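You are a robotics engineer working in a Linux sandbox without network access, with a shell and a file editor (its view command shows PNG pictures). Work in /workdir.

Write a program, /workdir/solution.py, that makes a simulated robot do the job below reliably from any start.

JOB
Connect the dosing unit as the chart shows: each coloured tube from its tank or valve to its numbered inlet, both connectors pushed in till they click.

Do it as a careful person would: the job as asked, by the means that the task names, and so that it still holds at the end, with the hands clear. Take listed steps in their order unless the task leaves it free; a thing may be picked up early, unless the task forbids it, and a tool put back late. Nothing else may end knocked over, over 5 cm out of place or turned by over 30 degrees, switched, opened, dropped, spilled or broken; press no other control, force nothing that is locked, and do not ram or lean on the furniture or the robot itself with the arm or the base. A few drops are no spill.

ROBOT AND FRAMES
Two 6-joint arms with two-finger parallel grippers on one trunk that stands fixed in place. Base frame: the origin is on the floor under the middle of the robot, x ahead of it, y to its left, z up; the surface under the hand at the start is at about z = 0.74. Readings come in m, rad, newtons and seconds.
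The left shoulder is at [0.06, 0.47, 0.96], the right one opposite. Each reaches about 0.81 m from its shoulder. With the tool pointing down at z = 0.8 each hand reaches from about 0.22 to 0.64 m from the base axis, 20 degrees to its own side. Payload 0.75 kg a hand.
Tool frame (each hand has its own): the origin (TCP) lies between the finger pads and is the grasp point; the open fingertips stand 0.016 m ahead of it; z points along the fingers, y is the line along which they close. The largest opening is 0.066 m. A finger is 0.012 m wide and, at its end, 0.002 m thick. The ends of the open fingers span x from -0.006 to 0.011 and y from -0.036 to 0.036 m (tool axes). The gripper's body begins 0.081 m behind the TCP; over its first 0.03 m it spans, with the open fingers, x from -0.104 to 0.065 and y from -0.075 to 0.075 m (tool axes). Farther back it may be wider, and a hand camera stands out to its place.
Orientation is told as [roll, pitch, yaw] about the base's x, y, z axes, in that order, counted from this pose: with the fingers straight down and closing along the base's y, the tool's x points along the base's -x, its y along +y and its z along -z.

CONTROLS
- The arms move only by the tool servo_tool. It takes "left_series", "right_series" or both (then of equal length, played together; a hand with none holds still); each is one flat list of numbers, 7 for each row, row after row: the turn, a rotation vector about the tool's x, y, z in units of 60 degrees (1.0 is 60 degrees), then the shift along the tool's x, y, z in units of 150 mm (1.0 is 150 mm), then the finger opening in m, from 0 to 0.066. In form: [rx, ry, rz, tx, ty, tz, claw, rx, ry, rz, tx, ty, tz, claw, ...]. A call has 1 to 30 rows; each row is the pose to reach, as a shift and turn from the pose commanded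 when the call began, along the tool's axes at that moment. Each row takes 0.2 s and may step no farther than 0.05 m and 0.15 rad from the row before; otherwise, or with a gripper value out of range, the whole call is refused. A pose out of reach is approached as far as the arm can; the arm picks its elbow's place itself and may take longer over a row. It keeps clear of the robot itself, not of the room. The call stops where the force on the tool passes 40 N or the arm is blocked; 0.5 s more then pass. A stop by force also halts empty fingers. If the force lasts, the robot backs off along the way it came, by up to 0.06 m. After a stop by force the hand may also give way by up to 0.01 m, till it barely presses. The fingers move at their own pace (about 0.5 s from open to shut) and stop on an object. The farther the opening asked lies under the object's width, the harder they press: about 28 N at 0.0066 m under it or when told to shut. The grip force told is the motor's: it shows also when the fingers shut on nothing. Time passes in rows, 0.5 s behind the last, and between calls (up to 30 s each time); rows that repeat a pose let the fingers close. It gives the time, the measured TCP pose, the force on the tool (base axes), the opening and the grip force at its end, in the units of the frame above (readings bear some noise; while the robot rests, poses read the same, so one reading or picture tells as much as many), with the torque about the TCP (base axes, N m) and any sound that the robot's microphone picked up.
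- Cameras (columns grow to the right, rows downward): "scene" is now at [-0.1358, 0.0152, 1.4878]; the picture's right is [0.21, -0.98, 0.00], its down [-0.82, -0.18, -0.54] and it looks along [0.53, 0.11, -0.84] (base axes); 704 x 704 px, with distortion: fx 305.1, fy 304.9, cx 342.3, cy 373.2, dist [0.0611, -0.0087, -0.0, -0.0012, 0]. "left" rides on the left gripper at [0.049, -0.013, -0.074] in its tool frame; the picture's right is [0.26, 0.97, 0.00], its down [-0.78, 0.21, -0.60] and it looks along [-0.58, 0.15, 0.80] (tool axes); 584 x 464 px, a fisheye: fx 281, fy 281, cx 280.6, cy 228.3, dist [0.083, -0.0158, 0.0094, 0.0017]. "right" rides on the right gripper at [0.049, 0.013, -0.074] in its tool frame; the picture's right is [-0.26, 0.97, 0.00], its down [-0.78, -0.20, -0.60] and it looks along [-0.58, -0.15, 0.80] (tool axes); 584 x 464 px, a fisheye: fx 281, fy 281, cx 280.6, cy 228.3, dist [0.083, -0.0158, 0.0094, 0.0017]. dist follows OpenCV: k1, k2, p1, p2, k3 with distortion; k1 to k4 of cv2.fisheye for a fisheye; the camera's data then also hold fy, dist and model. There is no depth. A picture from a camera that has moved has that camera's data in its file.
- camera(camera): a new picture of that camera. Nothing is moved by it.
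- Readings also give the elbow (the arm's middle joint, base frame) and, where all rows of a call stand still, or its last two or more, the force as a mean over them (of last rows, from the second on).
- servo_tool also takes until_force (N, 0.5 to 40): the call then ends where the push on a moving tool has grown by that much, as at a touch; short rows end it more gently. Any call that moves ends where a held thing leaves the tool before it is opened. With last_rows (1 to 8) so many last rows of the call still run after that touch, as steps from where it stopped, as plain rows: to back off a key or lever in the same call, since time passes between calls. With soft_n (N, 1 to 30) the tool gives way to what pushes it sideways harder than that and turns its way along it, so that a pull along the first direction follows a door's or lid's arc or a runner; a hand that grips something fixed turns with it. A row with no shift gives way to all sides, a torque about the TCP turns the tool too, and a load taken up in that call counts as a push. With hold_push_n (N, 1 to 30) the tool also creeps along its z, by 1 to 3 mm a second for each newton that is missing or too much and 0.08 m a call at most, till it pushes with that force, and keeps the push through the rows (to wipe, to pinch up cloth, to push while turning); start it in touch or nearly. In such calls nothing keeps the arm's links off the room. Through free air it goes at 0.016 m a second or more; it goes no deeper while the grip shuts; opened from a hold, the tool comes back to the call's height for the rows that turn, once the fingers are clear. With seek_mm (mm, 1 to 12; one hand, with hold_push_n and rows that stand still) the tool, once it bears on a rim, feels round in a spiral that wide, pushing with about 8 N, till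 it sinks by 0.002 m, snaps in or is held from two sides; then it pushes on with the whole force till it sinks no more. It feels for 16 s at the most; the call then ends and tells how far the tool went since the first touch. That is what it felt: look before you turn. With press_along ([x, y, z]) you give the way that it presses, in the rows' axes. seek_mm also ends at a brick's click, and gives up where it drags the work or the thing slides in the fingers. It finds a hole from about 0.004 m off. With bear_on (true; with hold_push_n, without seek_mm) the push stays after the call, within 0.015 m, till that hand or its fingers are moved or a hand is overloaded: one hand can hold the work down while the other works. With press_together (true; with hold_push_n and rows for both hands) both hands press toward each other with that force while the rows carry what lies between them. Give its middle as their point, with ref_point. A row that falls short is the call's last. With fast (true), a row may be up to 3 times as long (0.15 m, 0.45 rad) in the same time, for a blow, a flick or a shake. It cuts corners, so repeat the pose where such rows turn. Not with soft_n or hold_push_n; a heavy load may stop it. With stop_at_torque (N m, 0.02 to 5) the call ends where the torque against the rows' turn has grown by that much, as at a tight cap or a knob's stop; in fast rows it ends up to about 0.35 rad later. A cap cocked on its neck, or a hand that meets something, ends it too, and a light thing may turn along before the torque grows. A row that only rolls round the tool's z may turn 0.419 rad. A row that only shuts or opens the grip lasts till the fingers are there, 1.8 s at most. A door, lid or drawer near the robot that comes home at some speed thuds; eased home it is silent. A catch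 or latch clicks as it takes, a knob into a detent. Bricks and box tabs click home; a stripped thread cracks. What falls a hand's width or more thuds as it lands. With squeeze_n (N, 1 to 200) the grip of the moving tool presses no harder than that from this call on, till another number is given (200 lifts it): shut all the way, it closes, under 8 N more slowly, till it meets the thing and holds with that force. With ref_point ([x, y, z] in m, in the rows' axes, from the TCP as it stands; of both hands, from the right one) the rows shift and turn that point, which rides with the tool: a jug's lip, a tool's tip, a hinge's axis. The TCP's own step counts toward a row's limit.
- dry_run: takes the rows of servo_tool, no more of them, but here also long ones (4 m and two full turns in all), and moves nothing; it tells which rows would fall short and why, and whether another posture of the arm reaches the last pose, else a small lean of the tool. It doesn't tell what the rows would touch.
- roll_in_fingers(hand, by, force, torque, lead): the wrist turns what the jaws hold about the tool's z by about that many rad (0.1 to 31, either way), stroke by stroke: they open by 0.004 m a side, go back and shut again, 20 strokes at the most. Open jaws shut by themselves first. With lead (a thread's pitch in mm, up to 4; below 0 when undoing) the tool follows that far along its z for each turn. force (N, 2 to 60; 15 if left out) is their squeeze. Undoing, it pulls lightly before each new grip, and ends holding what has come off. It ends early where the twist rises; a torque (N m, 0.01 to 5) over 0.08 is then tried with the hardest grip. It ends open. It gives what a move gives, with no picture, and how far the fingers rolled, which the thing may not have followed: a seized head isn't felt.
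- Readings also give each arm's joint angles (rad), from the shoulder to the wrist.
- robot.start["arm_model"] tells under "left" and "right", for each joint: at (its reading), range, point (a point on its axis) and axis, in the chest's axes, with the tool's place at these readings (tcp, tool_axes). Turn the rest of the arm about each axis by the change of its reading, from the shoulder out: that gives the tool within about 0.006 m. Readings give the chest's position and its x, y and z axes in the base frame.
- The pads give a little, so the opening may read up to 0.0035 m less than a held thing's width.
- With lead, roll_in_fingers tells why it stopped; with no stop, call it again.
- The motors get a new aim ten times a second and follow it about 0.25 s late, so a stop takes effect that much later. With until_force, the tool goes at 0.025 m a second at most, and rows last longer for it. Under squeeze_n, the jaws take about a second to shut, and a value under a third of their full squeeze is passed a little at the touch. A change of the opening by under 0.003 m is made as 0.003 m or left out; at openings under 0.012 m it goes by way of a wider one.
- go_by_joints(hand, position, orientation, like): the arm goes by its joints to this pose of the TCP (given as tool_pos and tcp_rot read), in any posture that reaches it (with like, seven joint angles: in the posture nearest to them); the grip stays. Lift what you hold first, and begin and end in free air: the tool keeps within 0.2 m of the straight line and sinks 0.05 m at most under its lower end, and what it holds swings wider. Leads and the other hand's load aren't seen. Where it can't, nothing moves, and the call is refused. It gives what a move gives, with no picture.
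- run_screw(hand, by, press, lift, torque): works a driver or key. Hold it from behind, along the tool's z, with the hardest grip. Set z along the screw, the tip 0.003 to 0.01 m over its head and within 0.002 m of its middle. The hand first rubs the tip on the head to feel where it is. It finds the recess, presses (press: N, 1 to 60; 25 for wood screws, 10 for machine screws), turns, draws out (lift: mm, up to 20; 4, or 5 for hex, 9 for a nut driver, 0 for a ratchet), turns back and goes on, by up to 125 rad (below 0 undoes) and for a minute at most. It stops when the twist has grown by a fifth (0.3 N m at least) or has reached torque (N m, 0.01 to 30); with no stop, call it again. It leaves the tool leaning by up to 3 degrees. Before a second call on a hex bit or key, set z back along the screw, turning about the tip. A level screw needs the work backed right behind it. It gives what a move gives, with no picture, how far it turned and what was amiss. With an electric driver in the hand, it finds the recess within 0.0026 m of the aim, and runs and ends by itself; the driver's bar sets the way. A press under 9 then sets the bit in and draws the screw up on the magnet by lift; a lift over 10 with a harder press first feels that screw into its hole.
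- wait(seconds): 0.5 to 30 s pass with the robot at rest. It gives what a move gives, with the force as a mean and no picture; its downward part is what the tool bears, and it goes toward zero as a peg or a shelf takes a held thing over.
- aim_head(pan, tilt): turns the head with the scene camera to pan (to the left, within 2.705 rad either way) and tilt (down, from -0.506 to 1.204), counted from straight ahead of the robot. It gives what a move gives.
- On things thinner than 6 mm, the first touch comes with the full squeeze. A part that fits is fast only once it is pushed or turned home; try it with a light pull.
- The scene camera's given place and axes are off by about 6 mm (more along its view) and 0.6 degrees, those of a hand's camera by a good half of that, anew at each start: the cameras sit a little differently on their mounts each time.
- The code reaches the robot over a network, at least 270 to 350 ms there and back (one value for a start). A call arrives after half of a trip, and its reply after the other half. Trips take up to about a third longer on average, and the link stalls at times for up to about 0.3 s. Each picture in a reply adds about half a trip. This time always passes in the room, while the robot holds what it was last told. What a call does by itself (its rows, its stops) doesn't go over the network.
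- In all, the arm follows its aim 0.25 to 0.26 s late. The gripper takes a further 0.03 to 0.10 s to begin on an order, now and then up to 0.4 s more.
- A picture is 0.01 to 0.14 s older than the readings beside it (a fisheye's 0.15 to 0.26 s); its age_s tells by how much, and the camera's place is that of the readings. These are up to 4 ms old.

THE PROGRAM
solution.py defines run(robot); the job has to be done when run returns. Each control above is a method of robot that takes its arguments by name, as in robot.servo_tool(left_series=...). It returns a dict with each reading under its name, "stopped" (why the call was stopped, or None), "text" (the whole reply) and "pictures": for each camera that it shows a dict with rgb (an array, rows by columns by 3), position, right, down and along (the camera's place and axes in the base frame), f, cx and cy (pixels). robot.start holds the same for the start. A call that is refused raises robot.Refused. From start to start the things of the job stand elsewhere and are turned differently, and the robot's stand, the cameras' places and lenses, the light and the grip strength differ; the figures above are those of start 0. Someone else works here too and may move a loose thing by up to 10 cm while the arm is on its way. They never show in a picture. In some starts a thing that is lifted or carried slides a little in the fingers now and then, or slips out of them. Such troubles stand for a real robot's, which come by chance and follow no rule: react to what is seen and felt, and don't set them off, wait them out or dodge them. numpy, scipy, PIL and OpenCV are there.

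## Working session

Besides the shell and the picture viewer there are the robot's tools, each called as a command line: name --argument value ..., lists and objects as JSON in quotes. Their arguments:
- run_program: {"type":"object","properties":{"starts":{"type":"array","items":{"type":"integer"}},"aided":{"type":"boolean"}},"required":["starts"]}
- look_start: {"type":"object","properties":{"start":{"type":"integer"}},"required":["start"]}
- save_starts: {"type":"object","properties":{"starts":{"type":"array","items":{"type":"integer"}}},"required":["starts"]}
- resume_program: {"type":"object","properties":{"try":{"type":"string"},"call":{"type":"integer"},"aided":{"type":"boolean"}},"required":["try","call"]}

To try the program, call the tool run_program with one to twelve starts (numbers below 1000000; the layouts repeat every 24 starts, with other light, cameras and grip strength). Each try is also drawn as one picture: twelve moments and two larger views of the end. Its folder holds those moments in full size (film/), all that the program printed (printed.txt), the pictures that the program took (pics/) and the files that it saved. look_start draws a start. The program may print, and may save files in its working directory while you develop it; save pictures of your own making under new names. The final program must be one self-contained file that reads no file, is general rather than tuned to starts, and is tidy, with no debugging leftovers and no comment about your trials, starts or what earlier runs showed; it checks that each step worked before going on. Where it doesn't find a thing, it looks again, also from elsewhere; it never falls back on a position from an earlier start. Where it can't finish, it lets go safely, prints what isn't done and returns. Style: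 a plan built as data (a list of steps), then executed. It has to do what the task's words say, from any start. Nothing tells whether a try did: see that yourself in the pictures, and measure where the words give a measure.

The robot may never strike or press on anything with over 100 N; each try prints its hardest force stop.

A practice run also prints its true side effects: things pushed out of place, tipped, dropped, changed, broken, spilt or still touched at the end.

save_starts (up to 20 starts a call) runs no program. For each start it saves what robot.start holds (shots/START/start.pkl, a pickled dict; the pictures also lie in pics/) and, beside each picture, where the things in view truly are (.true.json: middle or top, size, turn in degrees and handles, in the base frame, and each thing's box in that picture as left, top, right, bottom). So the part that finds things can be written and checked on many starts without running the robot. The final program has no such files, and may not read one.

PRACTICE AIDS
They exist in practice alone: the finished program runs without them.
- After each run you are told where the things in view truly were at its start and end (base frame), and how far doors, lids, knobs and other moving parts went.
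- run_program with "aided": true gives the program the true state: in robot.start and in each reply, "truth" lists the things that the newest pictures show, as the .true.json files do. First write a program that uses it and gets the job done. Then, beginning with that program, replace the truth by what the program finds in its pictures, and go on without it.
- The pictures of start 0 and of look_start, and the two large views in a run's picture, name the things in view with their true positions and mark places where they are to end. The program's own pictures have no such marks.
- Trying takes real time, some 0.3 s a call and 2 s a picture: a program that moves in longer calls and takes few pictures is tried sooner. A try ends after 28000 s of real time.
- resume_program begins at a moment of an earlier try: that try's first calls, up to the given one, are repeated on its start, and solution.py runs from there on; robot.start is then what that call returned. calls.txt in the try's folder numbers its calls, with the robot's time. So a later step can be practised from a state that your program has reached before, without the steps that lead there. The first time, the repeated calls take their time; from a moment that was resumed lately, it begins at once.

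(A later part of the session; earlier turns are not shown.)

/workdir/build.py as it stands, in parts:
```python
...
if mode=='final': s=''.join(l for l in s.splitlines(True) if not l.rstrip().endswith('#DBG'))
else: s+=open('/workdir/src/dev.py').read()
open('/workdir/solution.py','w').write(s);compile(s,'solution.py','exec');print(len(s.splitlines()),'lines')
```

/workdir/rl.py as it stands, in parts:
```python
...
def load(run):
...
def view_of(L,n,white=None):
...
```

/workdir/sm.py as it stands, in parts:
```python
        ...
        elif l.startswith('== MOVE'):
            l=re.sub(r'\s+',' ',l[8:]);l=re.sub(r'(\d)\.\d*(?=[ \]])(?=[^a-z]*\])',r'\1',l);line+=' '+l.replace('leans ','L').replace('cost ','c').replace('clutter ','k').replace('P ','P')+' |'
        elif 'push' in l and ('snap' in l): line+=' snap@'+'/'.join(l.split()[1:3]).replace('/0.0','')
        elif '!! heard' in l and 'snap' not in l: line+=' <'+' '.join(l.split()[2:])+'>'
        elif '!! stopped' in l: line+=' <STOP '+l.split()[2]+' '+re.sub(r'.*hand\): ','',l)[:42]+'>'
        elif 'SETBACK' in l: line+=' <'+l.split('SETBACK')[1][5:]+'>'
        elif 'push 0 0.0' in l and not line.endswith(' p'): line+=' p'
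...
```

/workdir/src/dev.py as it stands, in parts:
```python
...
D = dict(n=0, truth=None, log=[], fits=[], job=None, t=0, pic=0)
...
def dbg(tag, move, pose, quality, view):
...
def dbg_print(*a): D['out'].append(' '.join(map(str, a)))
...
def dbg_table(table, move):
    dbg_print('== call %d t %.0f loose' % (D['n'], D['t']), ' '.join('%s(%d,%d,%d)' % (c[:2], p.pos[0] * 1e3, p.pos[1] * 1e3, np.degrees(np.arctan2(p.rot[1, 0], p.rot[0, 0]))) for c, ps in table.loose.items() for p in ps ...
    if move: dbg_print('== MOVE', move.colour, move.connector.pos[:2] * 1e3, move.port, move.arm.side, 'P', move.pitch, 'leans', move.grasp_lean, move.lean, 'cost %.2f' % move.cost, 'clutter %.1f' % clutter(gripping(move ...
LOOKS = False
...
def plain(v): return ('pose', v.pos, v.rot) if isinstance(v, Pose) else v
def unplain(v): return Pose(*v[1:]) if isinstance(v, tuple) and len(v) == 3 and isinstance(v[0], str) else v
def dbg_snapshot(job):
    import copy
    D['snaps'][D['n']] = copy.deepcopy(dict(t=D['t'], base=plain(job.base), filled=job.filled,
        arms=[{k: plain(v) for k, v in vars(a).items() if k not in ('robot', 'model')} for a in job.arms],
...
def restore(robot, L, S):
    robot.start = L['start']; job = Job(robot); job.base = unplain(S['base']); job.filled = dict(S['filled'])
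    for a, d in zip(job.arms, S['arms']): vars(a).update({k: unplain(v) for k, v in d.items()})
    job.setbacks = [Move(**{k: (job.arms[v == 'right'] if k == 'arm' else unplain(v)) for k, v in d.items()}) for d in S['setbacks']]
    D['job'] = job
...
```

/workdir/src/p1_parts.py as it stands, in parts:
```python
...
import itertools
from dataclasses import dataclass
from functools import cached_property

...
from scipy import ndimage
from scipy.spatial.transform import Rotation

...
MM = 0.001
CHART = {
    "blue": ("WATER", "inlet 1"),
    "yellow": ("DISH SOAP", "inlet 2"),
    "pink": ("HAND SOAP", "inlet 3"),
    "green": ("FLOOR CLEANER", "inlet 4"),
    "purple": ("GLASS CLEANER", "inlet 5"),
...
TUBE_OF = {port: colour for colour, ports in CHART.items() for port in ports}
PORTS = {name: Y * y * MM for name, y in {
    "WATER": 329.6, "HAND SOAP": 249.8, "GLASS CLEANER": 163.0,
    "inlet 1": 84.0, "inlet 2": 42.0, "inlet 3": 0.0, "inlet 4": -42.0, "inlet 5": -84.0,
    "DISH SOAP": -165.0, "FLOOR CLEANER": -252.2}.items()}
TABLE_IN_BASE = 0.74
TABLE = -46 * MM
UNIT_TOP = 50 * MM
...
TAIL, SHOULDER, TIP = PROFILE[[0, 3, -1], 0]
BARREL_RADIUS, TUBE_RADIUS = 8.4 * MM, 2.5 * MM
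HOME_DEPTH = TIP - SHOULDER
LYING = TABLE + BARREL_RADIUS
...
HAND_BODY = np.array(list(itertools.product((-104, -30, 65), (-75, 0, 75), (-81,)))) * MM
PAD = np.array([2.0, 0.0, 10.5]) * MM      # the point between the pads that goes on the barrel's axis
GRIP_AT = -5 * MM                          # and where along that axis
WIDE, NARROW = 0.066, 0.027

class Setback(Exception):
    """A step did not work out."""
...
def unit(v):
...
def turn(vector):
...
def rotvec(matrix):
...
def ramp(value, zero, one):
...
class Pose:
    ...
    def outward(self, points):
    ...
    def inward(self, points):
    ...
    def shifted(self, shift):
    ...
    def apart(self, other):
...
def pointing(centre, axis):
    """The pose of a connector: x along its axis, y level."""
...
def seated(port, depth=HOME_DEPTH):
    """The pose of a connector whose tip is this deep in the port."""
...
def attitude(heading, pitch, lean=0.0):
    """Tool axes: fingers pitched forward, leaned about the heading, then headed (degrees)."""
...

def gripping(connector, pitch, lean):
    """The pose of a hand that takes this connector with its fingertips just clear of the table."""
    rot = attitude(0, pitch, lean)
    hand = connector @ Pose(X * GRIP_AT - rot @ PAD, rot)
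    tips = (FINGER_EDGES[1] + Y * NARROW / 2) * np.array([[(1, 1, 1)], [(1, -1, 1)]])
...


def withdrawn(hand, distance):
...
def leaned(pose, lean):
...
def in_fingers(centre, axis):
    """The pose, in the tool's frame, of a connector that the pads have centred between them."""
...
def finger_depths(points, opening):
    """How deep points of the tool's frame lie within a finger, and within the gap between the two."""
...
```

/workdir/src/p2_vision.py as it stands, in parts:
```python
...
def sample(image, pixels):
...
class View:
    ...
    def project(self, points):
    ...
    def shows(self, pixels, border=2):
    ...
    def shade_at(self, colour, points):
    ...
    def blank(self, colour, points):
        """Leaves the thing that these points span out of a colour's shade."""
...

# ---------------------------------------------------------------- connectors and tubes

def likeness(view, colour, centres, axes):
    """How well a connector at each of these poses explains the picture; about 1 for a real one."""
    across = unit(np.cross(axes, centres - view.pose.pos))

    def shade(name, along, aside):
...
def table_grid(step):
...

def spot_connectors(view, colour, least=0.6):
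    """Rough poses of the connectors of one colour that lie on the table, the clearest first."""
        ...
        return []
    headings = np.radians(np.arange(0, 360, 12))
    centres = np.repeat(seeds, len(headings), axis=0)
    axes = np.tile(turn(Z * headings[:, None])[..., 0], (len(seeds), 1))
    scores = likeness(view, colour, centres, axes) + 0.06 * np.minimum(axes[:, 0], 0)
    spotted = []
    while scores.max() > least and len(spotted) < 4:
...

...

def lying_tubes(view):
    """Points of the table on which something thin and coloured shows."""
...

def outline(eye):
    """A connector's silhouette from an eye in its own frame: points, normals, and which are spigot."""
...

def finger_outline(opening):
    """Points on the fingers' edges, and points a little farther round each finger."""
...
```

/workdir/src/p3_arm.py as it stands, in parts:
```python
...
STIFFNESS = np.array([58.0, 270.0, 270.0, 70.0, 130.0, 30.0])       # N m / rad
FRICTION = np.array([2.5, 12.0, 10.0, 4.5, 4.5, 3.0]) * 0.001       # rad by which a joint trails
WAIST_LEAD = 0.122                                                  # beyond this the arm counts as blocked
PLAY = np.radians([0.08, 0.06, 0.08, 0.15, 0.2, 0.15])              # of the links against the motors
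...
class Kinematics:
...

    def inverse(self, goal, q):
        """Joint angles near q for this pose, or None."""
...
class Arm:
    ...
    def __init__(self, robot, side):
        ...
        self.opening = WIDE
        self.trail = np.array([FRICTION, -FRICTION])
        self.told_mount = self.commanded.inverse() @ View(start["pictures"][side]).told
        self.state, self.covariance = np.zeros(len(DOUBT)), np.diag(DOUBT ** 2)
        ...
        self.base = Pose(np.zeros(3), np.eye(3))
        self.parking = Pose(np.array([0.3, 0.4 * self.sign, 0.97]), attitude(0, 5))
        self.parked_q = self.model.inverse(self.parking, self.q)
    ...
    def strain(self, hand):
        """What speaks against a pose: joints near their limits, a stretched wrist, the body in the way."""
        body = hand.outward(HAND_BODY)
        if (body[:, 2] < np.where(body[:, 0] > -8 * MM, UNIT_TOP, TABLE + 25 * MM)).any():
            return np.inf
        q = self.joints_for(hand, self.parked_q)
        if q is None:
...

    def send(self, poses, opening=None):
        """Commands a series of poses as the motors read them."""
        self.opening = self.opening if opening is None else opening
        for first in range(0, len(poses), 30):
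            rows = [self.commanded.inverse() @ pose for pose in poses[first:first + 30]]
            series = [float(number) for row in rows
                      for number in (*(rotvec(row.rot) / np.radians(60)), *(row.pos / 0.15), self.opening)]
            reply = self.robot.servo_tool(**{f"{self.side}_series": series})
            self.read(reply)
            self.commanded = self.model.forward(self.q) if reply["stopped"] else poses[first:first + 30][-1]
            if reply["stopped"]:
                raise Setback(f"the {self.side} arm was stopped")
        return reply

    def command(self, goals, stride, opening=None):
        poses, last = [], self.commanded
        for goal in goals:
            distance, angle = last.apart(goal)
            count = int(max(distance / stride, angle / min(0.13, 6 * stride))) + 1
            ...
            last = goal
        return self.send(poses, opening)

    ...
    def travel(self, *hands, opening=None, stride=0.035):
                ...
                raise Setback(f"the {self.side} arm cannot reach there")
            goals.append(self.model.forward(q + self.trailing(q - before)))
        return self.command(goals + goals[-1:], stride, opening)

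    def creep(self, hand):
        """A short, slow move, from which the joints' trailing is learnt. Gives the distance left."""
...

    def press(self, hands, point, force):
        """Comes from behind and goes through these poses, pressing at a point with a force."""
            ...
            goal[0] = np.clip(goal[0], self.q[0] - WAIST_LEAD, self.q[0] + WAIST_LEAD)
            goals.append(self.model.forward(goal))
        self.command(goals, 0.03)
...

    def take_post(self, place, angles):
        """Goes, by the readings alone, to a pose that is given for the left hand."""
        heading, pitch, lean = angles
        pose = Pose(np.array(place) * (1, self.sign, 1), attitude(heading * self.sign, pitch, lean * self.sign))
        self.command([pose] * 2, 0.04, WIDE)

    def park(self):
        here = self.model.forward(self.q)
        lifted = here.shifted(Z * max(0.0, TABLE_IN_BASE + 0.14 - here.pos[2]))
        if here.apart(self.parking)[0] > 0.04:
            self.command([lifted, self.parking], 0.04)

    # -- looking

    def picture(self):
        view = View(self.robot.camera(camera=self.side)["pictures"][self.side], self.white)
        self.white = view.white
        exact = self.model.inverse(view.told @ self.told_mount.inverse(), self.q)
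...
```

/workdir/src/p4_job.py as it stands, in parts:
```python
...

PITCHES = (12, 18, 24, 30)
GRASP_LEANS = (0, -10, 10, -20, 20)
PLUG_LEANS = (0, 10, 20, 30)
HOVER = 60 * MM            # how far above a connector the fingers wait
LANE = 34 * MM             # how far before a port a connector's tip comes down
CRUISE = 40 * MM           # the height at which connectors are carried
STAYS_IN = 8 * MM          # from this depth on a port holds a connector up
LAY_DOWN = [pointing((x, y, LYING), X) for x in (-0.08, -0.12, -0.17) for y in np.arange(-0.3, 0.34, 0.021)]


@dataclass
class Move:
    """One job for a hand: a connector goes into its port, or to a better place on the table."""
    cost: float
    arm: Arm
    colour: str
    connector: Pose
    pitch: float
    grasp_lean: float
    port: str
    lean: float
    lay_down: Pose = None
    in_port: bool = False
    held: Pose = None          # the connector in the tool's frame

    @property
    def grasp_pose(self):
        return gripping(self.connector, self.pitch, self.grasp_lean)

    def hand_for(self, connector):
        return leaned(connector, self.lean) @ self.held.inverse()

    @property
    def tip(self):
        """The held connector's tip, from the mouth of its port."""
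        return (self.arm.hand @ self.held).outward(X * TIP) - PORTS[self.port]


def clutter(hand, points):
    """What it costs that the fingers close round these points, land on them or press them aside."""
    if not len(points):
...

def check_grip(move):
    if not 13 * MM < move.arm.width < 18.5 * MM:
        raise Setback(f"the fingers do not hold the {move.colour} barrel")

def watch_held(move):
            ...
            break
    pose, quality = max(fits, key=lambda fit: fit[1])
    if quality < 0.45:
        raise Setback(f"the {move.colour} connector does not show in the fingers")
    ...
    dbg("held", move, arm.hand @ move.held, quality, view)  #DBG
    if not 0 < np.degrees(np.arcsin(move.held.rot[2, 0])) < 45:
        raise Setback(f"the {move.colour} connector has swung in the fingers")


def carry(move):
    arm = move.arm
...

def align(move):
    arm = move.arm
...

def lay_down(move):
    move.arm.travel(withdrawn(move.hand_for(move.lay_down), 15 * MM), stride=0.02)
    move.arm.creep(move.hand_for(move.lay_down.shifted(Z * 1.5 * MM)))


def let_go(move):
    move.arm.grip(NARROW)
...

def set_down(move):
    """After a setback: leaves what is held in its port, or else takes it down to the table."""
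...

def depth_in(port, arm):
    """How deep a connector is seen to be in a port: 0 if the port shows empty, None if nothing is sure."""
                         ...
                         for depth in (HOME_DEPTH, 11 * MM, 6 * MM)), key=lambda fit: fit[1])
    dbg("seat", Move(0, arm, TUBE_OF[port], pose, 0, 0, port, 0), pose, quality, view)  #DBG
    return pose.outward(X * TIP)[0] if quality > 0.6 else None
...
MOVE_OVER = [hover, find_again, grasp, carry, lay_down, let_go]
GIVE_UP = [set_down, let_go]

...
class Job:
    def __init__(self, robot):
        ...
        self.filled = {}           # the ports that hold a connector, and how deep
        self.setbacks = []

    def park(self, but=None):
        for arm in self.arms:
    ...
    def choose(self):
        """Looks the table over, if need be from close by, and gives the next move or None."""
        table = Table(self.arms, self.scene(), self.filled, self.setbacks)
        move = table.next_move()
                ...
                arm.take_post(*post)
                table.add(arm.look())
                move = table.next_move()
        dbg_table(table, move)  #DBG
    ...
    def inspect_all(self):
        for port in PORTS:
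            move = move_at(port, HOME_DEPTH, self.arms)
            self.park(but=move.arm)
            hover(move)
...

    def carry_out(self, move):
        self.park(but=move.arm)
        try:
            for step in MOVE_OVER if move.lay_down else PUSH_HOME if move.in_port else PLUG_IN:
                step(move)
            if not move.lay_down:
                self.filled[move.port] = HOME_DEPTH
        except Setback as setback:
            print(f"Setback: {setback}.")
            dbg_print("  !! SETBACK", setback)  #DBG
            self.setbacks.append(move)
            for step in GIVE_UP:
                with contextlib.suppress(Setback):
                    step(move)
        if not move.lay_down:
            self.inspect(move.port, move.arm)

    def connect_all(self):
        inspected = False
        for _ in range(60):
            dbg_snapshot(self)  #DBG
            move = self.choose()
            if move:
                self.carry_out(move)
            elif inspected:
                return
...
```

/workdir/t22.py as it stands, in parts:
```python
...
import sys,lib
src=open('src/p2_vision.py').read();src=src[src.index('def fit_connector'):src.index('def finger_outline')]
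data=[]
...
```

```bash
cd /workdir
python - <<'E'
p='src/p1_parts.py';s=open(p).read()
s=s.replace("from dataclasses import dataclass\n","from dataclasses import dataclass, replace\n")
s=s.replace('''PAD = np.array([2.0, 0.0, 10.5]) * MM      # the point between the pads that goes on the barrel's axis
GRIP_AT = -5 * MM                          # and where along that axis
''','''PAD = np.array([2.0, 0.0, 10.5]) * MM      # the point between the pads that goes on a connector's axis
BARREL, COLLAR = -5 * MM, -28 * MM         # where along that axis it can be gripped
GRIP_WIDTHS = {BARREL: (13 * MM, 18.5 * MM), COLLAR: (2.5 * MM, 14 * MM)}
''')
s=s.replace("def gripping(connector, pitch, lean):","def gripping(connector, pitch, lean, at=BARREL):").replace("Pose(X * GRIP_AT - rot @ PAD, rot)","Pose(X * at - rot @ PAD, rot)")
open(p,'w').write(s)

p='src/p2_vision.py';s=open(p).read()
old=s[s.index('def spot_connectors'):s.index('    headings = np.radians(np.arange(0, 360, 12))')]
s=s.replace(old,'''def spot_connectors(view, colour, least=0.45):
    """Scores and rough poses of the connectors of one colour that lie on the table, the clearest first."""
    grid = table_grid(2.5 * MM)
    thick = ndimage.uniform_filter(view.shade_at(colour, grid), (4, 4)) > 0.6
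    if not thick.any():
        return []
    blobs, _ = ndimage.label(ndimage.binary_dilation(thick, iterations=2))
    too_long = np.array([max(blobs[box].shape) * 2.5 * MM > 0.15 for box in ndimage.find_objects(blobs)])
    seeds = grid[thick]
''')
s=s.replace("    scores = likeness(view, colour, centres, axes) + 0.06 * np.minimum(axes[:, 0], 0)\n","""    scores = (likeness(view, colour, centres, axes) + 0.06 * np.minimum(axes[:, 0], 0)
              - 0.4 * np.repeat(too_long[blobs[thick] - 1], len(headings)))
""")
old=s[s.index('def lying_tubes'):s.index('def outline')]
s=s.replace(old,'''def lying_tubes(view, hanging):
    """Points of the table on which something thin and coloured shows that is not one of the hanging points."""
    grid = table_grid(2 * MM) + Z * (TUBE_RADIUS - BARREL_RADIUS)
    tint = np.linalg.norm(sample(view.tints, view.project(grid)), axis=-1)
    pieces, _ = ndimage.label(tint > 0.055)
    lying = grid[(pieces > 0) & (np.bincount(pieces.ravel())[pieces] > 20) & (tint > 0.75 * ndimage.maximum_filter(tint, 5))]
    return lying[KDTree(view.project(hanging)).query(view.project(lying))[0] > 2.5]


''')
s=s.replace('''def finger_outline(''','''def locate_connector(view, colour, guesses, hand, opening):
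    """Like fit_connector, from rough guesses, for a connector that may rest tilted on other tubes."""
    best = (None, 0.0)
    spread = (4 * MM, 4 * MM, 4 * MM, 0.15, 0.15)
    for (rise, tilt), guess in itertools.product(RESTS, guesses):
        raised = guess.shifted(unit(view.pose.pos - guess.pos) * rise * MM) @ Pose(np.zeros(3), turn(Y * np.radians(tilt)))
        pose, quality = fit_connector(view, colour, raised, spread, hand, opening)
        if quality > best[1] and pose.outward(X * np.array([[TAIL], [TIP]]))[:, 2].min() > TABLE - 2 * MM:
            best = (pointing(pose.pos, pose.rot[:, 0]), quality)
        if best[1] > 0.85:
            break
    return best


def finger_outline(''')
s=s.replace('''# ---------------------------------------------------------------- connectors and tubes
''','''# ---------------------------------------------------------------- connectors and tubes

# How a connector may rest: raised off the table (mm) and tipped forward (degrees).
RESTS = [(0, 0), (10, 25), (10, -20), (15, 0), (25, 45), (30, 20), (30, -20), (45, 0)]

''')
open(p,'w').write(s)
p='src/p1_parts.py';s=open(p).read()
s=s.replace("from scipy.spatial.transform import Rotation","from scipy.spatial import KDTree\nfrom scipy.spatial.transform import Rotation")
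open(p,'w').write(s)

p='src/p3_arm.py';s=open(p).read()
s=s.replace('''FRICTION = np.array([2.5, 12.0, 10.0, 4.5, 4.5, 3.0]) * 0.001       # rad by which a joint trails
''','''TRAIL = np.array([[2.0, 6.0, 11.0, 1.0, 1.0, 5.0],                  # by how much the joints trail their aim,
                  [-3.0, -16.0, -5.0, -6.0, -7.0, 0.0]]) * 0.001    # going up and going down
''')
s=s.replace("        self.trail = np.array([FRICTION, -FRICTION])\n","        self.trail = TRAIL\n")
s=s.replace('''    def inverse(self, goal, q):''','''    def within_limits(self, q):
        return self.forward(np.clip(q, self.limits[0] + 0.005, self.limits[1] - 0.005))

    def inverse(self, goal, q):''')
s=s.replace('''        body = hand.outward(HAND_BODY)
        if (body[:, 2] < np.where(body[:, 0] > -8 * MM, UNIT_TOP, TABLE + 25 * MM)).any():
            return np.inf
''','''        body, fingers = hand.outward(HAND_BODY), hand.outward(finger_outline(NARROW)[0])
        if ((body[:, 2] < np.where(body[:, 0] > -8 * MM, UNIT_TOP, TABLE + 25 * MM)).any()
                or ((fingers[:, 0] > 0) & (fingers[:, 2] < UNIT_TOP - 15 * MM)).any()):
            return np.inf
''').replace("joints near their limits, a stretched wrist, the body in the way","joints near their limits, a stretched wrist, things in the way")
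a=s.index('    def send(');b=s.index('    def command(')
s=s[:a]+'''    def send(self, poses, opening=None):
        """Commands a series of poses as the motors read them."""
        self.opening = self.opening if opening is None else opening
        for first in range(0, len(poses), 30):
            rows = [self.commanded.inverse() @ pose for pose in poses[first:first + 30]]
            series = [float(number) for row in rows
                      for number in (*(rotvec(row.rot) / np.radians(60)), *(row.pos / 0.15), self.opening)]
            reply = self.robot.servo_tool(**{f"{self.side}_series": series})
            self.read(reply)
            self.commanded = self.commanded @ rows[-1]
            if reply["stopped"] or self.strays(0.1, 0.35):
                self.commanded = self.model.forward(self.q)
                raise Setback(f"the {self.side} arm " + (reply["stopped"] or "fell short").split(";")[0])

    def strays(self, distance, angle):
        return np.greater(self.model.forward(self.q).apart(self.commanded), (distance, angle)).any()

'''+s[b:]
s=s.replace("        return self.send(poses, opening)","        self.send(poses, opening)").replace("        return self.command(goals + goals[-1:], stride, opening)","        self.command(goals + goals[-1:], stride, opening)")
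s=s.replace("goals.append(self.model.forward(q + self.trailing(q - before)))","goals.append(self.model.within_limits(q + self.trailing(q - before)))")
s=s.replace("            goals.append(self.model.forward(goal))","            goals.append(self.model.within_limits(goal))")
a=s.index('    def creep(');b=s.index('    def press(')
s=s[:a]+'''    def swing(self, q, opening=None):
        """A long move through free air, all joints turning evenly."""
        if q is None:
            raise Setback(f"the {self.side} arm cannot reach there")
        goal = q + self.trailing(q - self.q)
        self.command([self.model.within_limits(step) for step in np.linspace(self.q, goal, 6)[1:]], 0.04, opening)
        self.trail = TRAIL

    def creep(self, hand):
        """A short, slow move, from which the joints' trailing is learnt."""
        before = self.q
        self.travel(hand, stride=5 * MM)
        aim = self.model.inverse(self.commanded, self.q)
        if aim is not None:
            signs, moved = np.array([[1], [-1]]), self.q - before
            errors = aim - self.q - self.trail
            errors *= (signs * moved > 0.003) | ((signs * errors > 0) & (np.abs(moved) <= 0.003))
            self.trail = np.clip(self.trail + 0.7 * errors + 0.35 * errors[::-1], TRAIL - 0.015, TRAIL + 0.015)

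'''+s[b:]
a=s.index('    def take_post(');b=s.index('    # -- looking')
s=s[:a]+'''    def take_post(self, place, angles):
        """Goes, by the readings alone, to a pose that is given for the left hand."""
        heading, pitch, lean = angles
        pose = Pose(np.array(place) * (1, self.sign, 1), attitude(heading * self.sign, pitch, lean * self.sign))
        self.swing(self.model.inverse(pose, self.parked_q), WIDE)

    def park(self):
        here = self.model.forward(self.q)
        if here.apart(self.parking)[0] > 0.04:
            if here.pos[2] < TABLE_IN_BASE + 0.11:
                self.command([withdrawn(here, 0.03).shifted(Z * (TABLE_IN_BASE + 0.1 - here.pos[2]))], 0.03)
            self.swing(self.parked_q)
        if self.strays(0.02, 0.06):
            # After an aim out of reach the robot counts from where it got to.
            self.commanded = self.model.forward(self.q)

'''+s[b:]
s=s.replace('''        self.parking = Pose(np.array([0.3, 0.4 * self.sign, 0.97]), attitude(0, 5))''','''        self.parking = Pose(np.array([0.3, 0.4 * self.sign, 0.97]), attitude(0, 5))''')
open(p,'w').write(s)

p='src/p4_job.py';s=open(p).read()
a=s.index('PITCHES =');b=s.index('def check_grip(')
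s=s[:a]+'''PITCHES = (12, 18, 24, 30)
GRASP_LEANS = (0, -10, 10, -20, 20)
PLUG_LEANS = (0, 10, 20, 30)
HOVER = 60 * MM            # how far above a connector the fingers wait
LANE = 34 * MM             # how far before a port a connector's tip comes down
CRUISE = 40 * MM           # the height at which connectors are carried
STAYS_IN = 8 * MM          # from this depth on a port holds a connector up
NUDGE = 45 * MM            # how far a connector may be shifted with another tube between the fingers
DETOUR = 1.8               # what it costs to lay a connector down and take it again
SHIFTS = np.array([(back, sign * aside, 0) for back in (0, -30, -65) for sign in (-1, 1)
                   for aside in (0, 12, 22, 32, 45, 60, 80, 105, 135)]) * MM


@dataclass
class Move:
    """One job for a hand: a connector goes into its port, or to a better place on the table."""
    cost: float
    arm: Arm
    port: str
    connector: Pose
    pitch: float
    grasp_lean: float
    lean: float = 0.0
    at: float = BARREL
    caged: bool = False        # a hanging tube will be between the fingers
    in_port: bool = False
    lay_down: Pose = None
    held: Pose = None          # the connector in the tool's frame

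    @property
    def colour(self):
        return TUBE_OF[self.port]

    @property
    def grasp_pose(self):
        return gripping(self.connector, self.pitch, self.grasp_lean, self.at)

    def hand_for(self, connector):
        return leaned(connector, self.lean) @ self.held.inverse()

    @property
    def tip(self):
        """The held connector's tip, from the mouth of its port."""
        return (self.arm.hand @ self.held).outward(X * TIP) - PORTS[self.port]


def cheapest(moves):
    return min(moves, key=lambda move: move.cost)


def stacked(arrays):
    return np.vstack([np.zeros((0, 3)), *arrays])


def depths_of(hand, points):
    """How deep the worst of these points lies between the fingers, and within one of them."""
    points = hand.inward(points)
    return finger_depths(points, NARROW + 4 * MM)[1].max(initial=-1), finger_depths(points, NARROW)[0].max(initial=-1)


def clutter(hand, points):
    """What it costs that the fingers close round these points, land on them or press them aside."""
    caught, pressed = depths_of(hand, points)
    return 3 * ramp(caught, -4 * MM, 1 * MM) + 0.8 * ramp(pressed, -4 * MM, 4 * MM)


def cover(connector, points):
    """From 0 to 1, how nearly one of these points lies over or under a connector."""
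    along, aside, _ = connector.inward(points).T
    return ramp(np.abs(aside[(along > TAIL) & (along < TIP + 4 * MM)]).min(initial=1), 15 * MM, 8 * MM)


def burden(connector, points):
    """How hard these points make it to take a connector."""
    return cover(connector, points) + min((lean / 18) ** 2 + clutter(gripping(connector, 20, lean), points) for lean in (0, -10, 10))


def legs_towards(port, y):
    """Where a plugged tube will hang whose other end is at this y."""
    span = y - PORTS[port][1]
    bend = np.sign(span) * ramp(abs(span), 0.09, 0.26)
    return stacked([hull_of(seated(port)), *(leg_of(port, bend + doubt) for doubt in (-0.2, 0, 0.2))])


def pushing(arm, port, pitch, setbacks):
    """The cheapest move that pushes a connector home with this arm and pitch."""
    lever = abs(arm.base.outward(arm.model.points[0])[1] - PORTS[port][1])
    tried = sum(0.4 + 0.6 * (move.pitch == pitch) for move in setbacks if (move.port, move.arm) == (port, arm))
    best = Move(np.inf, arm, port, seated(port), pitch, 0, in_port=True)
    for lean in -arm.sign * np.array(PLUG_LEANS):
        cost = (lean / 30) ** 2 + 1.5 * ramp(lever, 0.42, 0.58) + 0.03 * abs(pitch - 20) + tried
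        if cost < best.cost:
            cost += 0.6 * max(arm.strain(gripping(seated(port, depth), pitch, lean)) for depth in (HOME_DEPTH, -LANE))
            best = cheapest([best, replace(best, cost=cost, grasp_lean=lean, lean=lean)])
    return best


class Table:
    """What lies where, and what is best done next."""

    def __init__(self, job, view):
        self.job = job
        self.ways = list(itertools.product(job.arms, PITCHES))
        self.open = {colour: [port for port in ports if port not in job.filled] for colour, ports in CHART.items()}
        self.plugs = stacked(hull_of(seated(port, depth)) for port, depth in job.filled.items())
        self.legs = stacked(trace_leg(view, port) for port in job.filled)
        self.lying = lying_tubes(view, stacked([self.plugs, self.legs]))
        self.loose = {colour: [pose for name, pose in job.sighted if name == colour] for colour in CHART}
        for colour in CHART:
            self.add(colour, self.spot(view, colour))

    def spot(self, view, colour, least=0.45):
        """What looks like loose connectors that are still missing, the likeliest first."""
        if len(self.loose[colour]) >= len(self.open[colour]):
            return []
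        for port in set(CHART[colour]) - set(self.open[colour]):
            view.blank(colour, hull_of(seated(port, self.job.filled[port])))
        spotted = [(score - 0.2 * self.tries_at(pose), pose) for score, pose in spot_connectors(view, colour, least)]
        return [pose for score, pose in sorted(spotted, key=lambda item: -item[0]) if score > least - 0.15]

    def add(self, colour, poses):
        known = self.loose[colour]
        for pose in poses:
            if len(known) < len(self.open[colour]) and all(pose.apart(other)[0] > 0.02 for other in known):
                known.append(pose)

    def search(self, arm):
        """Adds the missing connectors that a hand's camera shows."""
        view = arm.look()
        for colour in CHART:
            for guess in self.spot(view, colour, 0.25):
                pose, quality = locate_connector(view, colour, [guess], arm.hand, arm.width)
                self.add(colour, [pose] if quality > 0.55 else [])

    def tries_at(self, connector):
        return sum(move.held is None and move.connector.apart(connector)[0] < 15 * MM for move in self.job.setbacks)

    def others(self, connector):
        return [pose for poses in self.loose.values() for pose in poses if pose is not connector]

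    def obstacles(self, connector):
        """Points on all tubes and connectors but this one."""
        along, aside, _ = connector.inward(self.lying).T
        own = (np.abs(along + 15 * MM) < 55 * MM) & (np.abs(aside) < 13 * MM)
        return stacked([self.lying[~own], self.legs, self.plugs, *map(hull_of, self.others(connector))])

    def mate_of(self, connector, port):
        return next((pose for pose in self.loose[TUBE_OF[port]] if pose is not connector), None)

    def new_legs(self, connector, port):
        """Where this connector's tube will hang once it is in the port."""
        other, mate = PARTNER[port], self.mate_of(connector, port)
        if mate is not None:
            return legs_towards(port, mate.pos[1])
        return stacked([legs_towards(port, PORTS[other][1]), legs_towards(other, PORTS[port][1])])

    def urgency(self, connector, port):
        """Low for a connector that lies free and whose tube will not hang over others."""
        legs, mate = self.new_legs(connector, port), self.mate_of(connector, port)
        cost = (0.4 * burden(connector, self.obstacles(connector)) + self.tries_at(connector)
                + sum(min(burden(pose, legs), DETOUR + burden(pose, self.obstacles(pose))) for pose in self.others(connector))
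                + 0.5 * sum(move.port == port and move.held is not None for move in self.job.setbacks))
        if mate is not None:
            roots = [pose.outward(-X * 0.15)[1] for pose in (connector, mate)]
            crossed = (roots[0] - roots[1]) * (PORTS[port] - PORTS[PARTNER[port]])[1] < 0
            cost += 0.2 + 6 * crossed + 3 * abs(connector.pos[1] - PORTS[port][1])
        return cost

    def taking(self, move, obstacles):
        """This move with the cost and the lean of its best grasp."""
        best = replace(move, cost=np.inf)
        for lean in GRASP_LEANS:
            hand = replace(move, grasp_lean=lean).grasp_pose
            cost = (lean / 18) ** 2 + clutter(hand, obstacles) + 0.4 * (move.at == COLLAR)
            if cost < best.cost and max(depths_of(hand, self.plugs)) < 1.5 * MM:
                cost += max(move.arm.strain(hand), move.arm.strain(withdrawn(hand, HOVER)))
                caged = depths_of(hand, self.legs)[0] > -1 * MM
                best = cheapest([best, replace(move, cost=cost, grasp_lean=lean, caged=caged)])
        return best

    def best_move(self, connector, port, shun=None):
        """The best way to bring a connector to its port; with points to shun, to a place clear of them."""
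        obstacles = self.obstacles(connector)
        pushes = [pushing(arm, port, pitch, self.job.setbacks) for arm, pitch in self.ways]

        def plugging(pose, points):
            takes = [self.taking(replace(push, connector=pose, in_port=False), points) for push in pushes]
            return cheapest(replace(take, cost=take.cost + 4 * take.caged + push.cost) for take, push in zip(takes, pushes))

        best = plugging(connector, obstacles)
        if shun is not None:
            best = replace(best, cost=np.inf)
        if best.cost < DETOUR + cheapest(pushes).cost or self.job.detours.count(TUBE_OF[port]) >= 4:
            return best
        takes = [self.taking(Move(0, arm, port, connector, pitch, 0, at=at), obstacles)
                 for arm, pitch in self.ways for at in GRIP_WIDTHS]
        around = obstacles if shun is None else stacked([obstacles, shun])
        root = connector.outward(-X * 0.2)
        places = np.unique(np.minimum(connector.pos + SHIFTS, (-0.06, 1, 1)) * (1, 1, 0) + Z * LYING, axis=0)
        spots = [pointing(place, unit((place - root) * (1, 1, 0) + X * 0.1)) for place in places]
        detours = [(DETOUR + 5 * spot.apart(connector)[0] + 2 * cover(spot, around), spot) for spot in spots]
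        for detour, spot in sorted(detours, key=lambda item: item[0] + burden(item[1], around)):
            if detour + burden(spot, around) + cheapest(takes).cost + cheapest(pushes).cost > best.cost:
                break
            onward = plugging(spot, around).cost
            for take in takes:
                cost = detour + take.cost + onward + 4 * (take.caged and spot.apart(connector)[0] > NUDGE)
                if cost < best.cost:
                    cost += take.arm.strain(replace(take, connector=spot).grasp_pose)
                    best = cheapest([best, replace(take, cost=cost, lay_down=spot, lean=take.grasp_lean)])
        return best

    def moves(self):
        """What can be done, the best first."""
        filled, setbacks = self.job.filled, self.job.setbacks
        ports = [port for port in PORTS if sum(move.port == port for move in setbacks) < 8]
        for port in ports:
            if filled.get(port, HOME_DEPTH) < HOME_DEPTH:
                push = cheapest(pushing(arm, port, pitch, setbacks) for arm, pitch in self.ways)
                yield replace(push, connector=seated(port, filled[port]))
        tasks = sorted(((connector, port) for port in ports if port not in filled for connector in self.loose[TUBE_OF[port]]),
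                       key=lambda task: self.urgency(*task))
        for connector, port in tasks:
            move, legs = self.best_move(connector, port), self.new_legs(connector, port)
            if move.cost < np.inf and move.lay_down is None:
                for other, its_port in tasks:
                    if other is not connector and burden(other, legs) > DETOUR + burden(other, self.obstacles(other)):
                        yield self.best_move(other, its_port, legs)
            yield move

    def next_move(self):
        return next((move for move in self.moves() if move.cost < np.inf), None)


# ---------------------------------------------------------------- steps with one connector

FIT_BIAS = 0.9 * MM        # a connector between the pads looks this much farther off than it is
# The force of each push (N), and the radius on which the connector is worked round meanwhile.
PUSHES = [*[(force, 0.0) for force in (0, 0, 2, 4, 6.5, 9, 11.5, 14, 16, 18)],
          (18, 1 * MM), (19, 2 * MM), (21, 2 * MM), (23, 3 * MM)]


class Rethink(Exception):
    """A connector does not lie as the move supposed."""


def hover(move):
    arm = move.arm
    over = withdrawn(move.grasp_pose, HOVER)
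    if arm.hand.apart(over)[0] > 0.1:
        arm.swing(arm.joints_for(over.shifted(Z * 0.04), arm.parked_q), NARROW)
    arm.travel(over, opening=NARROW)


def find_again(move):
    arm, expected = move.arm, move.connector
    view = arm.look()
    spotted = [] if move.in_port else spot_connectors(view, move.colour, 0.3)
    guesses = [pose for _, pose in spotted if pose.apart(expected)[0] < 0.03][:1] + [expected]
    pose, quality = locate_connector(view, move.colour, guesses, arm.hand, arm.width)
    dbg("sight", move, pose or expected, quality, view)  #DBG
    if quality < 0.5:
        raise Setback(f"the {move.colour} connector is not where it was seen")
    move.connector = pose
    if not move.in_port and np.greater(pose.apart(expected), (15 * MM, 0.25)).any():
        raise Rethink


def grasp(move):
    arm = move.arm
    spread = (4 * MM, 4 * MM, 2 * MM, 0.08, 0.12)
    for height in (18 * MM, 0, 0, 0):
        arm.creep(withdrawn(move.grasp_pose, height))
        view = arm.look()
        pose, quality = fit_connector(view, move.colour, move.connector, spread, arm.hand, arm.width)
        dbg("sight", move, pose, quality, view)  #DBG
        if quality < 0.35:
            raise Setback(f"the {move.colour} connector is not where it was seen")
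        move.connector = pointing(pose.pos, pose.rot[:, 0])
        miss = arm.hand.inward(move.grasp_pose.outward(PAD)) - PAD
        if (np.abs(miss) < np.array([3, 2.5, 1.8]) * MM).all():
            break
    lying = arm.hand.inverse() @ move.connector
    move.held = in_fingers(lying.pos, lying.rot[:, 0])
    arm.trail = TRAIL
    arm.grip(0.0)
    dbg_print("   grasp miss", miss * 1e3, arm.width)  #DBG
    check_grip(move)


'''+s[b:]
s=s.replace('''    if not 13 * MM < move.arm.width < 18.5 * MM:
        raise Setback(f"the fingers do not hold the {move.colour} barrel")''','''    least, most = GRIP_WIDTHS[move.at]
    if not least < move.arm.width < most:
        raise Setback(f"the fingers do not hold the {move.colour} connector")''')
s=s.replace('''    pose, quality = max(fits, key=lambda fit: fit[1])
    if quality < 0.45:''','''    (pose, quality), guess = max(fits, key=lambda fit: fit[1]), arm.hand @ move.held
    for _ in range(4):
        if pose.apart(guess)[1] > 0.04:
            guess, (pose, quality) = pose, fit_connector(view, move.colour, pose, spread, arm.hand, arm.width)
    if quality < 0.45:''')
s=s.replace('''    if not 0 < np.degrees(np.arcsin(move.held.rot[2, 0])) < 45:
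        raise Setback(f"the {move.colour} connector has swung in the fingers")''','''    if move.held.rot[2, 0] < 0 or arm.strain(move.hand_for(seated(move.port, STAYS_IN + 3 * MM))) == np.inf:
        raise Setback(f"the {move.colour} connector has shifted too far in the fingers")''')
a=s.index('def carry(');b=s.index('def align(')
s=s[:a]+'''def fly(arm, goal):
    """Takes what is held up, and over the tubes to a place above the goal."""
    def aloft(hand):
        return withdrawn(hand, max(0.0, CRUISE - hand.outward(PAD)[2]) / -hand.rot[2, 2])

    arm.travel(aloft(arm.hand), aloft(goal), stride=0.02)


def carry(move):
    if move.lay_down is None or move.connector.apart(move.lay_down)[0] > NUDGE:
        fly(move.arm, move.hand_for(move.lay_down or seated(move.port, -LANE)))
    check_grip(move)


'''+s[b:]
a=s.index('def lay_down(');b=s.index('def let_go(')
s=s[:a]+'''def lay_down(move):
    move.arm.travel(withdrawn(move.hand_for(move.lay_down), 8 * MM), stride=0.012)
    move.arm.creep(move.hand_for(move.lay_down.shifted(Z * 1.5 * MM)))


'''+s[b:]
a=s.index('def set_down(');b=s.index('def depth_in(')
s=s[:a]+'''def put_back(move):
    """After a setback: leaves what is held in its port, or else takes it back to where it lay."""
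    arm = move.arm
    arm.relax()
    if move.held is None or arm.width < 1.5 * MM or move.tip[0] > STAYS_IN:
        return
    if move.tip[0] > -LANE and abs(move.tip[2]) < 15 * MM:
        arm.travel(arm.hand.shifted(-X * (LANE + move.tip[0])), stride=8 * MM)
    place = pointing((-0.1, PORTS[move.port][1], LYING), X) if move.in_port else move.connector
    goal = withdrawn(replace(move, connector=place).grasp_pose, 5 * MM)
    if np.linalg.norm((goal.outward(PAD) - arm.hand.outward(PAD))[:2]) > NUDGE:
        fly(arm, goal)
    arm.travel(goal, stride=0.012)


'''+s[b:]
s=s.replace("GIVE_UP = [set_down, let_go]","GIVE_UP = [put_back, let_go]")
s=s.replace('''        self.setbacks = []

    def park''','''        self.sighted = []          # connectors measured from close by since anything was last touched
        self.setbacks = []
        self.detours = []

    def park''')
s=s.replace("table = Table(self.arms, self.scene(), self.filled, self.setbacks)","table = Table(self, self.scene())").replace("                table.add(arm.look())\n","                table.search(arm)\n")
s=s.replace("            move = move_at(port, HOME_DEPTH, self.arms)\n","            move = cheapest(pushing(arm, port, pitch, ()) for arm in self.arms for pitch in PITCHES)\n")
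a=s.index('    def carry_out(');b=s.index('    def connect_all(')
s=s[:a]+'''    def carry_out(self, move):
        self.park(but=move.arm)
        self.sighted = []
        try:
            for step in MOVE_OVER if move.lay_down else PUSH_HOME if move.in_port else PLUG_IN:
                step(move)
            if move.lay_down:
                self.detours.append(move.colour)
            else:
                self.filled[move.port] = HOME_DEPTH
        except Rethink:
            self.sighted = [(move.colour, move.connector)]
            dbg_print("  !! SETBACK RETHINK")  #DBG
            return
        except Setback as setback:
            print(f"Setback: {setback}.")
            dbg_print("  !! SETBACK", setback)  #DBG
            self.setbacks.append(move)
            for step in GIVE_UP:
                with contextlib.suppress(Setback):
                    step(move)
        if move.lay_down is None:
            self.inspect(move.port, move.arm)

'''+s[b:]
s=s.replace('''    dbg("seat", Move(0, arm, TUBE_OF[port], pose, 0, 0, port, 0), pose, quality, view)  #DBG''','''    dbg("seat", Move(0, arm, port, pose, 0, 0), pose, quality, view)  #DBG''')
open(p,'w').write(s)
p='src/p1_parts.py';s=open(p).read()
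s=s.replace("PORTS = {name","PARTNER = {port: other for ports in CHART.values() for port, other in (ports, ports[::-1])}\nPORTS = {name")
open(p,'w').write(s)

p='src/dev.py';s=open(p).read()
s=s.replace("filled=job.filled,","filled=job.filled, detours=job.detours, sighted=[(c, plain(p)) for c, p in job.sighted],")
s=s.replace("job.filled = dict(S['filled'])","job.filled = dict(S['filled']); job.detours = list(S.get('detours', [])); job.sighted = [(c, unplain(p)) for c, p in S.get('sighted', [])]")
s=s.replace("for k, v in d.items()}) for d in S['setbacks']]","for k, v in d.items() if k != 'colour'}) for d in S['setbacks']]")
a=s.index("    if move: dbg_print(");b=s.index("LOOKS =")
s=s[:a]+"""    if move: dbg_print('== MOVE %s(%d,%d,%d) %s %s P%d L%d/%d c%.1f k%.1f%s%s%s' % (move.colour[:3], *move.connector.pos[:2] * 1e3, np.degrees(np.arctan2(move.connector.rot[1, 0], move.connector.rot[0, 0])), move.port.replace('inlet ', 'i')[:5], move.arm.side[0], move.pitch, move.grasp_lean, move.lean, move.cost, clutter(move.grasp_pose, table.obstacles(move.connector)), ' COLLAR' * (move.at == COLLAR), ' CAGED' * bool(move.caged), ' TO(%d,%d)' % tuple(move.lay_down.pos[:2] * 1e3) if move.lay_down else ' INPORT' if move.in_port else ''))
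"""+s[b:]
open(p,'w').write(s)
s=open('sm.py').read()
a=s.index("            l=re.sub");b=s.index("        elif 'push' in l and")
s=s[:a]+"            line+=l[7:]+' |'\n"+s[b:]
s=s.replace("line+=' <'+l.split('SETBACK')[1][5:]+'>'","line+='' if 'stopped in' in l else ' <'+l.split('SETBACK')[1].replace(' the ','').replace(' connector','')[:40]+'>'")
open('sm.py','w').write(s)
E
cat > replan.py <<'E'
from rl import *
import sys,time
exec(open('/workdir/src/dev.py').read().split('_run = run')[0])
class R: pass
def job_at(L,n): return restore(R(),L,L['snaps'][n])
def scene_after(L,n,job):
    k=min(i+1 for i,e in enumerate(L['log']) if e[0]=='camera' and e[1]['camera']=='scene' and i+1>n)
    v=view_of(L,k);v.pose=job.base@v.told;return k,v
if __name__=='__main__':
  L=load(sys.argv[1])
  for n in L['snaps']:
    job=job_at(L,n);k,v=scene_after(L,n,job)
    if len(sys.argv)>2 and str(k) not in sys.argv[2:]: continue
    t0=time.time();t=Table(job,v);D['n']=k;D['out']=[];dbg_table(t,t.next_move());print(k,D['out'][0].split('loose')[1] if len(sys.argv)>2 else '',*[o[8:] for o in D['out'][1:]],'%.1fs'%(time.time()-t0))
E
python build.py dev; python replan.py 018_start8; python replan.py 018_start9
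```

```text
1497 lines
27  gre(-106,-256,0) FLOOR r P18 L0/0 c0.1 k0.0 1.2s
64  blu(-96,359,9) WATER l P12 L10/0 c0.5 k0.0 1.1s
100  pur(-83,-11,0) i5 r P30 L10/0 c1.5 k0.0 0.9s
135  yel(-68,-49,0) DISH  l P18 L-10/-10 c2.7 k0.0 TO(-133,-27) 1.7s
167  blu(-51,264,-8) i1 l P12 L0/0 c0.2 k0.0 1.0s
197  yel(-68,-49,0) DISH  l P30 L-10/-10 c2.7 k0.0 TO(-133,-129) 1.5s
205  yel(-68,-49,0) DISH  l P30 L-10/-10 c2.7 k0.0 TO(-133,-129) 1.5s
236  pur(-83,60,11) GLASS l P18 L0/0 c0.1 k0.0 0.9s
268  yel(-69,27,-10) i2 l P12 L-10/0 c1.3 k0.8 0.8s
299  gre(-75,-163,16) i4 r P12 L0/0 c3.2 k0.0 TO(-105,-195) 3.7s
367  yel(-68,-49,0) DISH  l P18 L-10/-10 c6.7 k3.6 CAGED TO(-98,-17) 2.5s
385  yel(-51,-62,-18) DISH  r P18 L10/0 c9.3 k3.8 CAGED 3.0s
394  yel(-22,47,0) DISH  l P24 L0/0 c12.7 k3.0 COLLAR CAGED TO(-87,-12) 3.1s
404  yel(-23,47,0) DISH  l P24 L0/0 c13.3 k3.0 COLLAR CAGED TO(-88,-12) 3.4s
415  yel(-22,47,0) DISH  l P24 L0/0 c13.3 k3.1 COLLAR CAGED TO(-87,-12) 3.4s
422  yel(-215,-20,-45) DISH  r P12 L10/0 c2.3 k0.0 0.8s
433  yel(-44,-57,-12) DISH  l P24 L-10/-10 c10.9 k3.6 CAGED TO(-74,-25) 2.7s
443  yel(-209,-22,-47) DISH  r P12 L10/0 c3.2 k0.0 0.7s
450  0.5s
499  gre(-16,-42,0) i4 l P24 L-10/-10 c0.5 k3.0 INPORT 0.5s
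533  gre(-16,-42,0) i4 l P30 L-10/-10 c1.1 k3.0 INPORT 0.6s
541  gre(-65,-17,48) i4 l P18 L-20/-10 c2.8 k0.0 0.6s
574  0.5s
623  0.5s
27  pur(-106,43,24) i5 r P30 L0/0 c0.3 k0.0 1.0s
46  yel(-41,-197,0) DISH  r P18 L-10/0 c0.4 k0.0 1.1s
76  gre(-114,-295,-59) FLOOR r P18 L0/0 c0.1 k0.0 1.1s
113  blu(-67,316,-24) WATER l P12 L20/0 c1.5 k0.0 1.1s
145  blu(-67,316,-23) WATER l P12 L20/0 c1.5 k0.0 1.1s
159  blu(-67,316,-24) WATER l P12 L20/0 c1.5 k0.0 1.1s
173  blu(-98,251,-24) i1 l P18 L20/0 c1.3 k0.0 1.0s
203  blu(-68,310,42) WATER l P18 L-10/0 c1.3 k0.0 1.0s
237  blu(-69,308,48) WATER l P18 L-10/0 c1.2 k0.2 0.9s
268  pur(-74,-89,-22) GLASS l P24 L-10/0 c2.8 k0.8 1.5s
299  yel(-25,-199,-2) DISH  r P12 L0/0 c2.5 k0.0 COLLAR TO(-60,-167) 1.2s
313  yel(-21,-196,31) DISH  r P18 L-10/0 c0.4 k0.0 0.7s
343  yel(-105,-45,25) i2 r P12 L0/0 c5.9 k3.4 CAGED TO(-135,-33) 1.4s
361  yel(-119,-49,0) i2 r P24 L10/10 c3.1 k0.1 COLLAR TO(-184,-37) 0.8s
392  yel(-117,11,61) i2 l P12 L-10/-10 c1.8 k0.9 0.7s
407  5.5s
```

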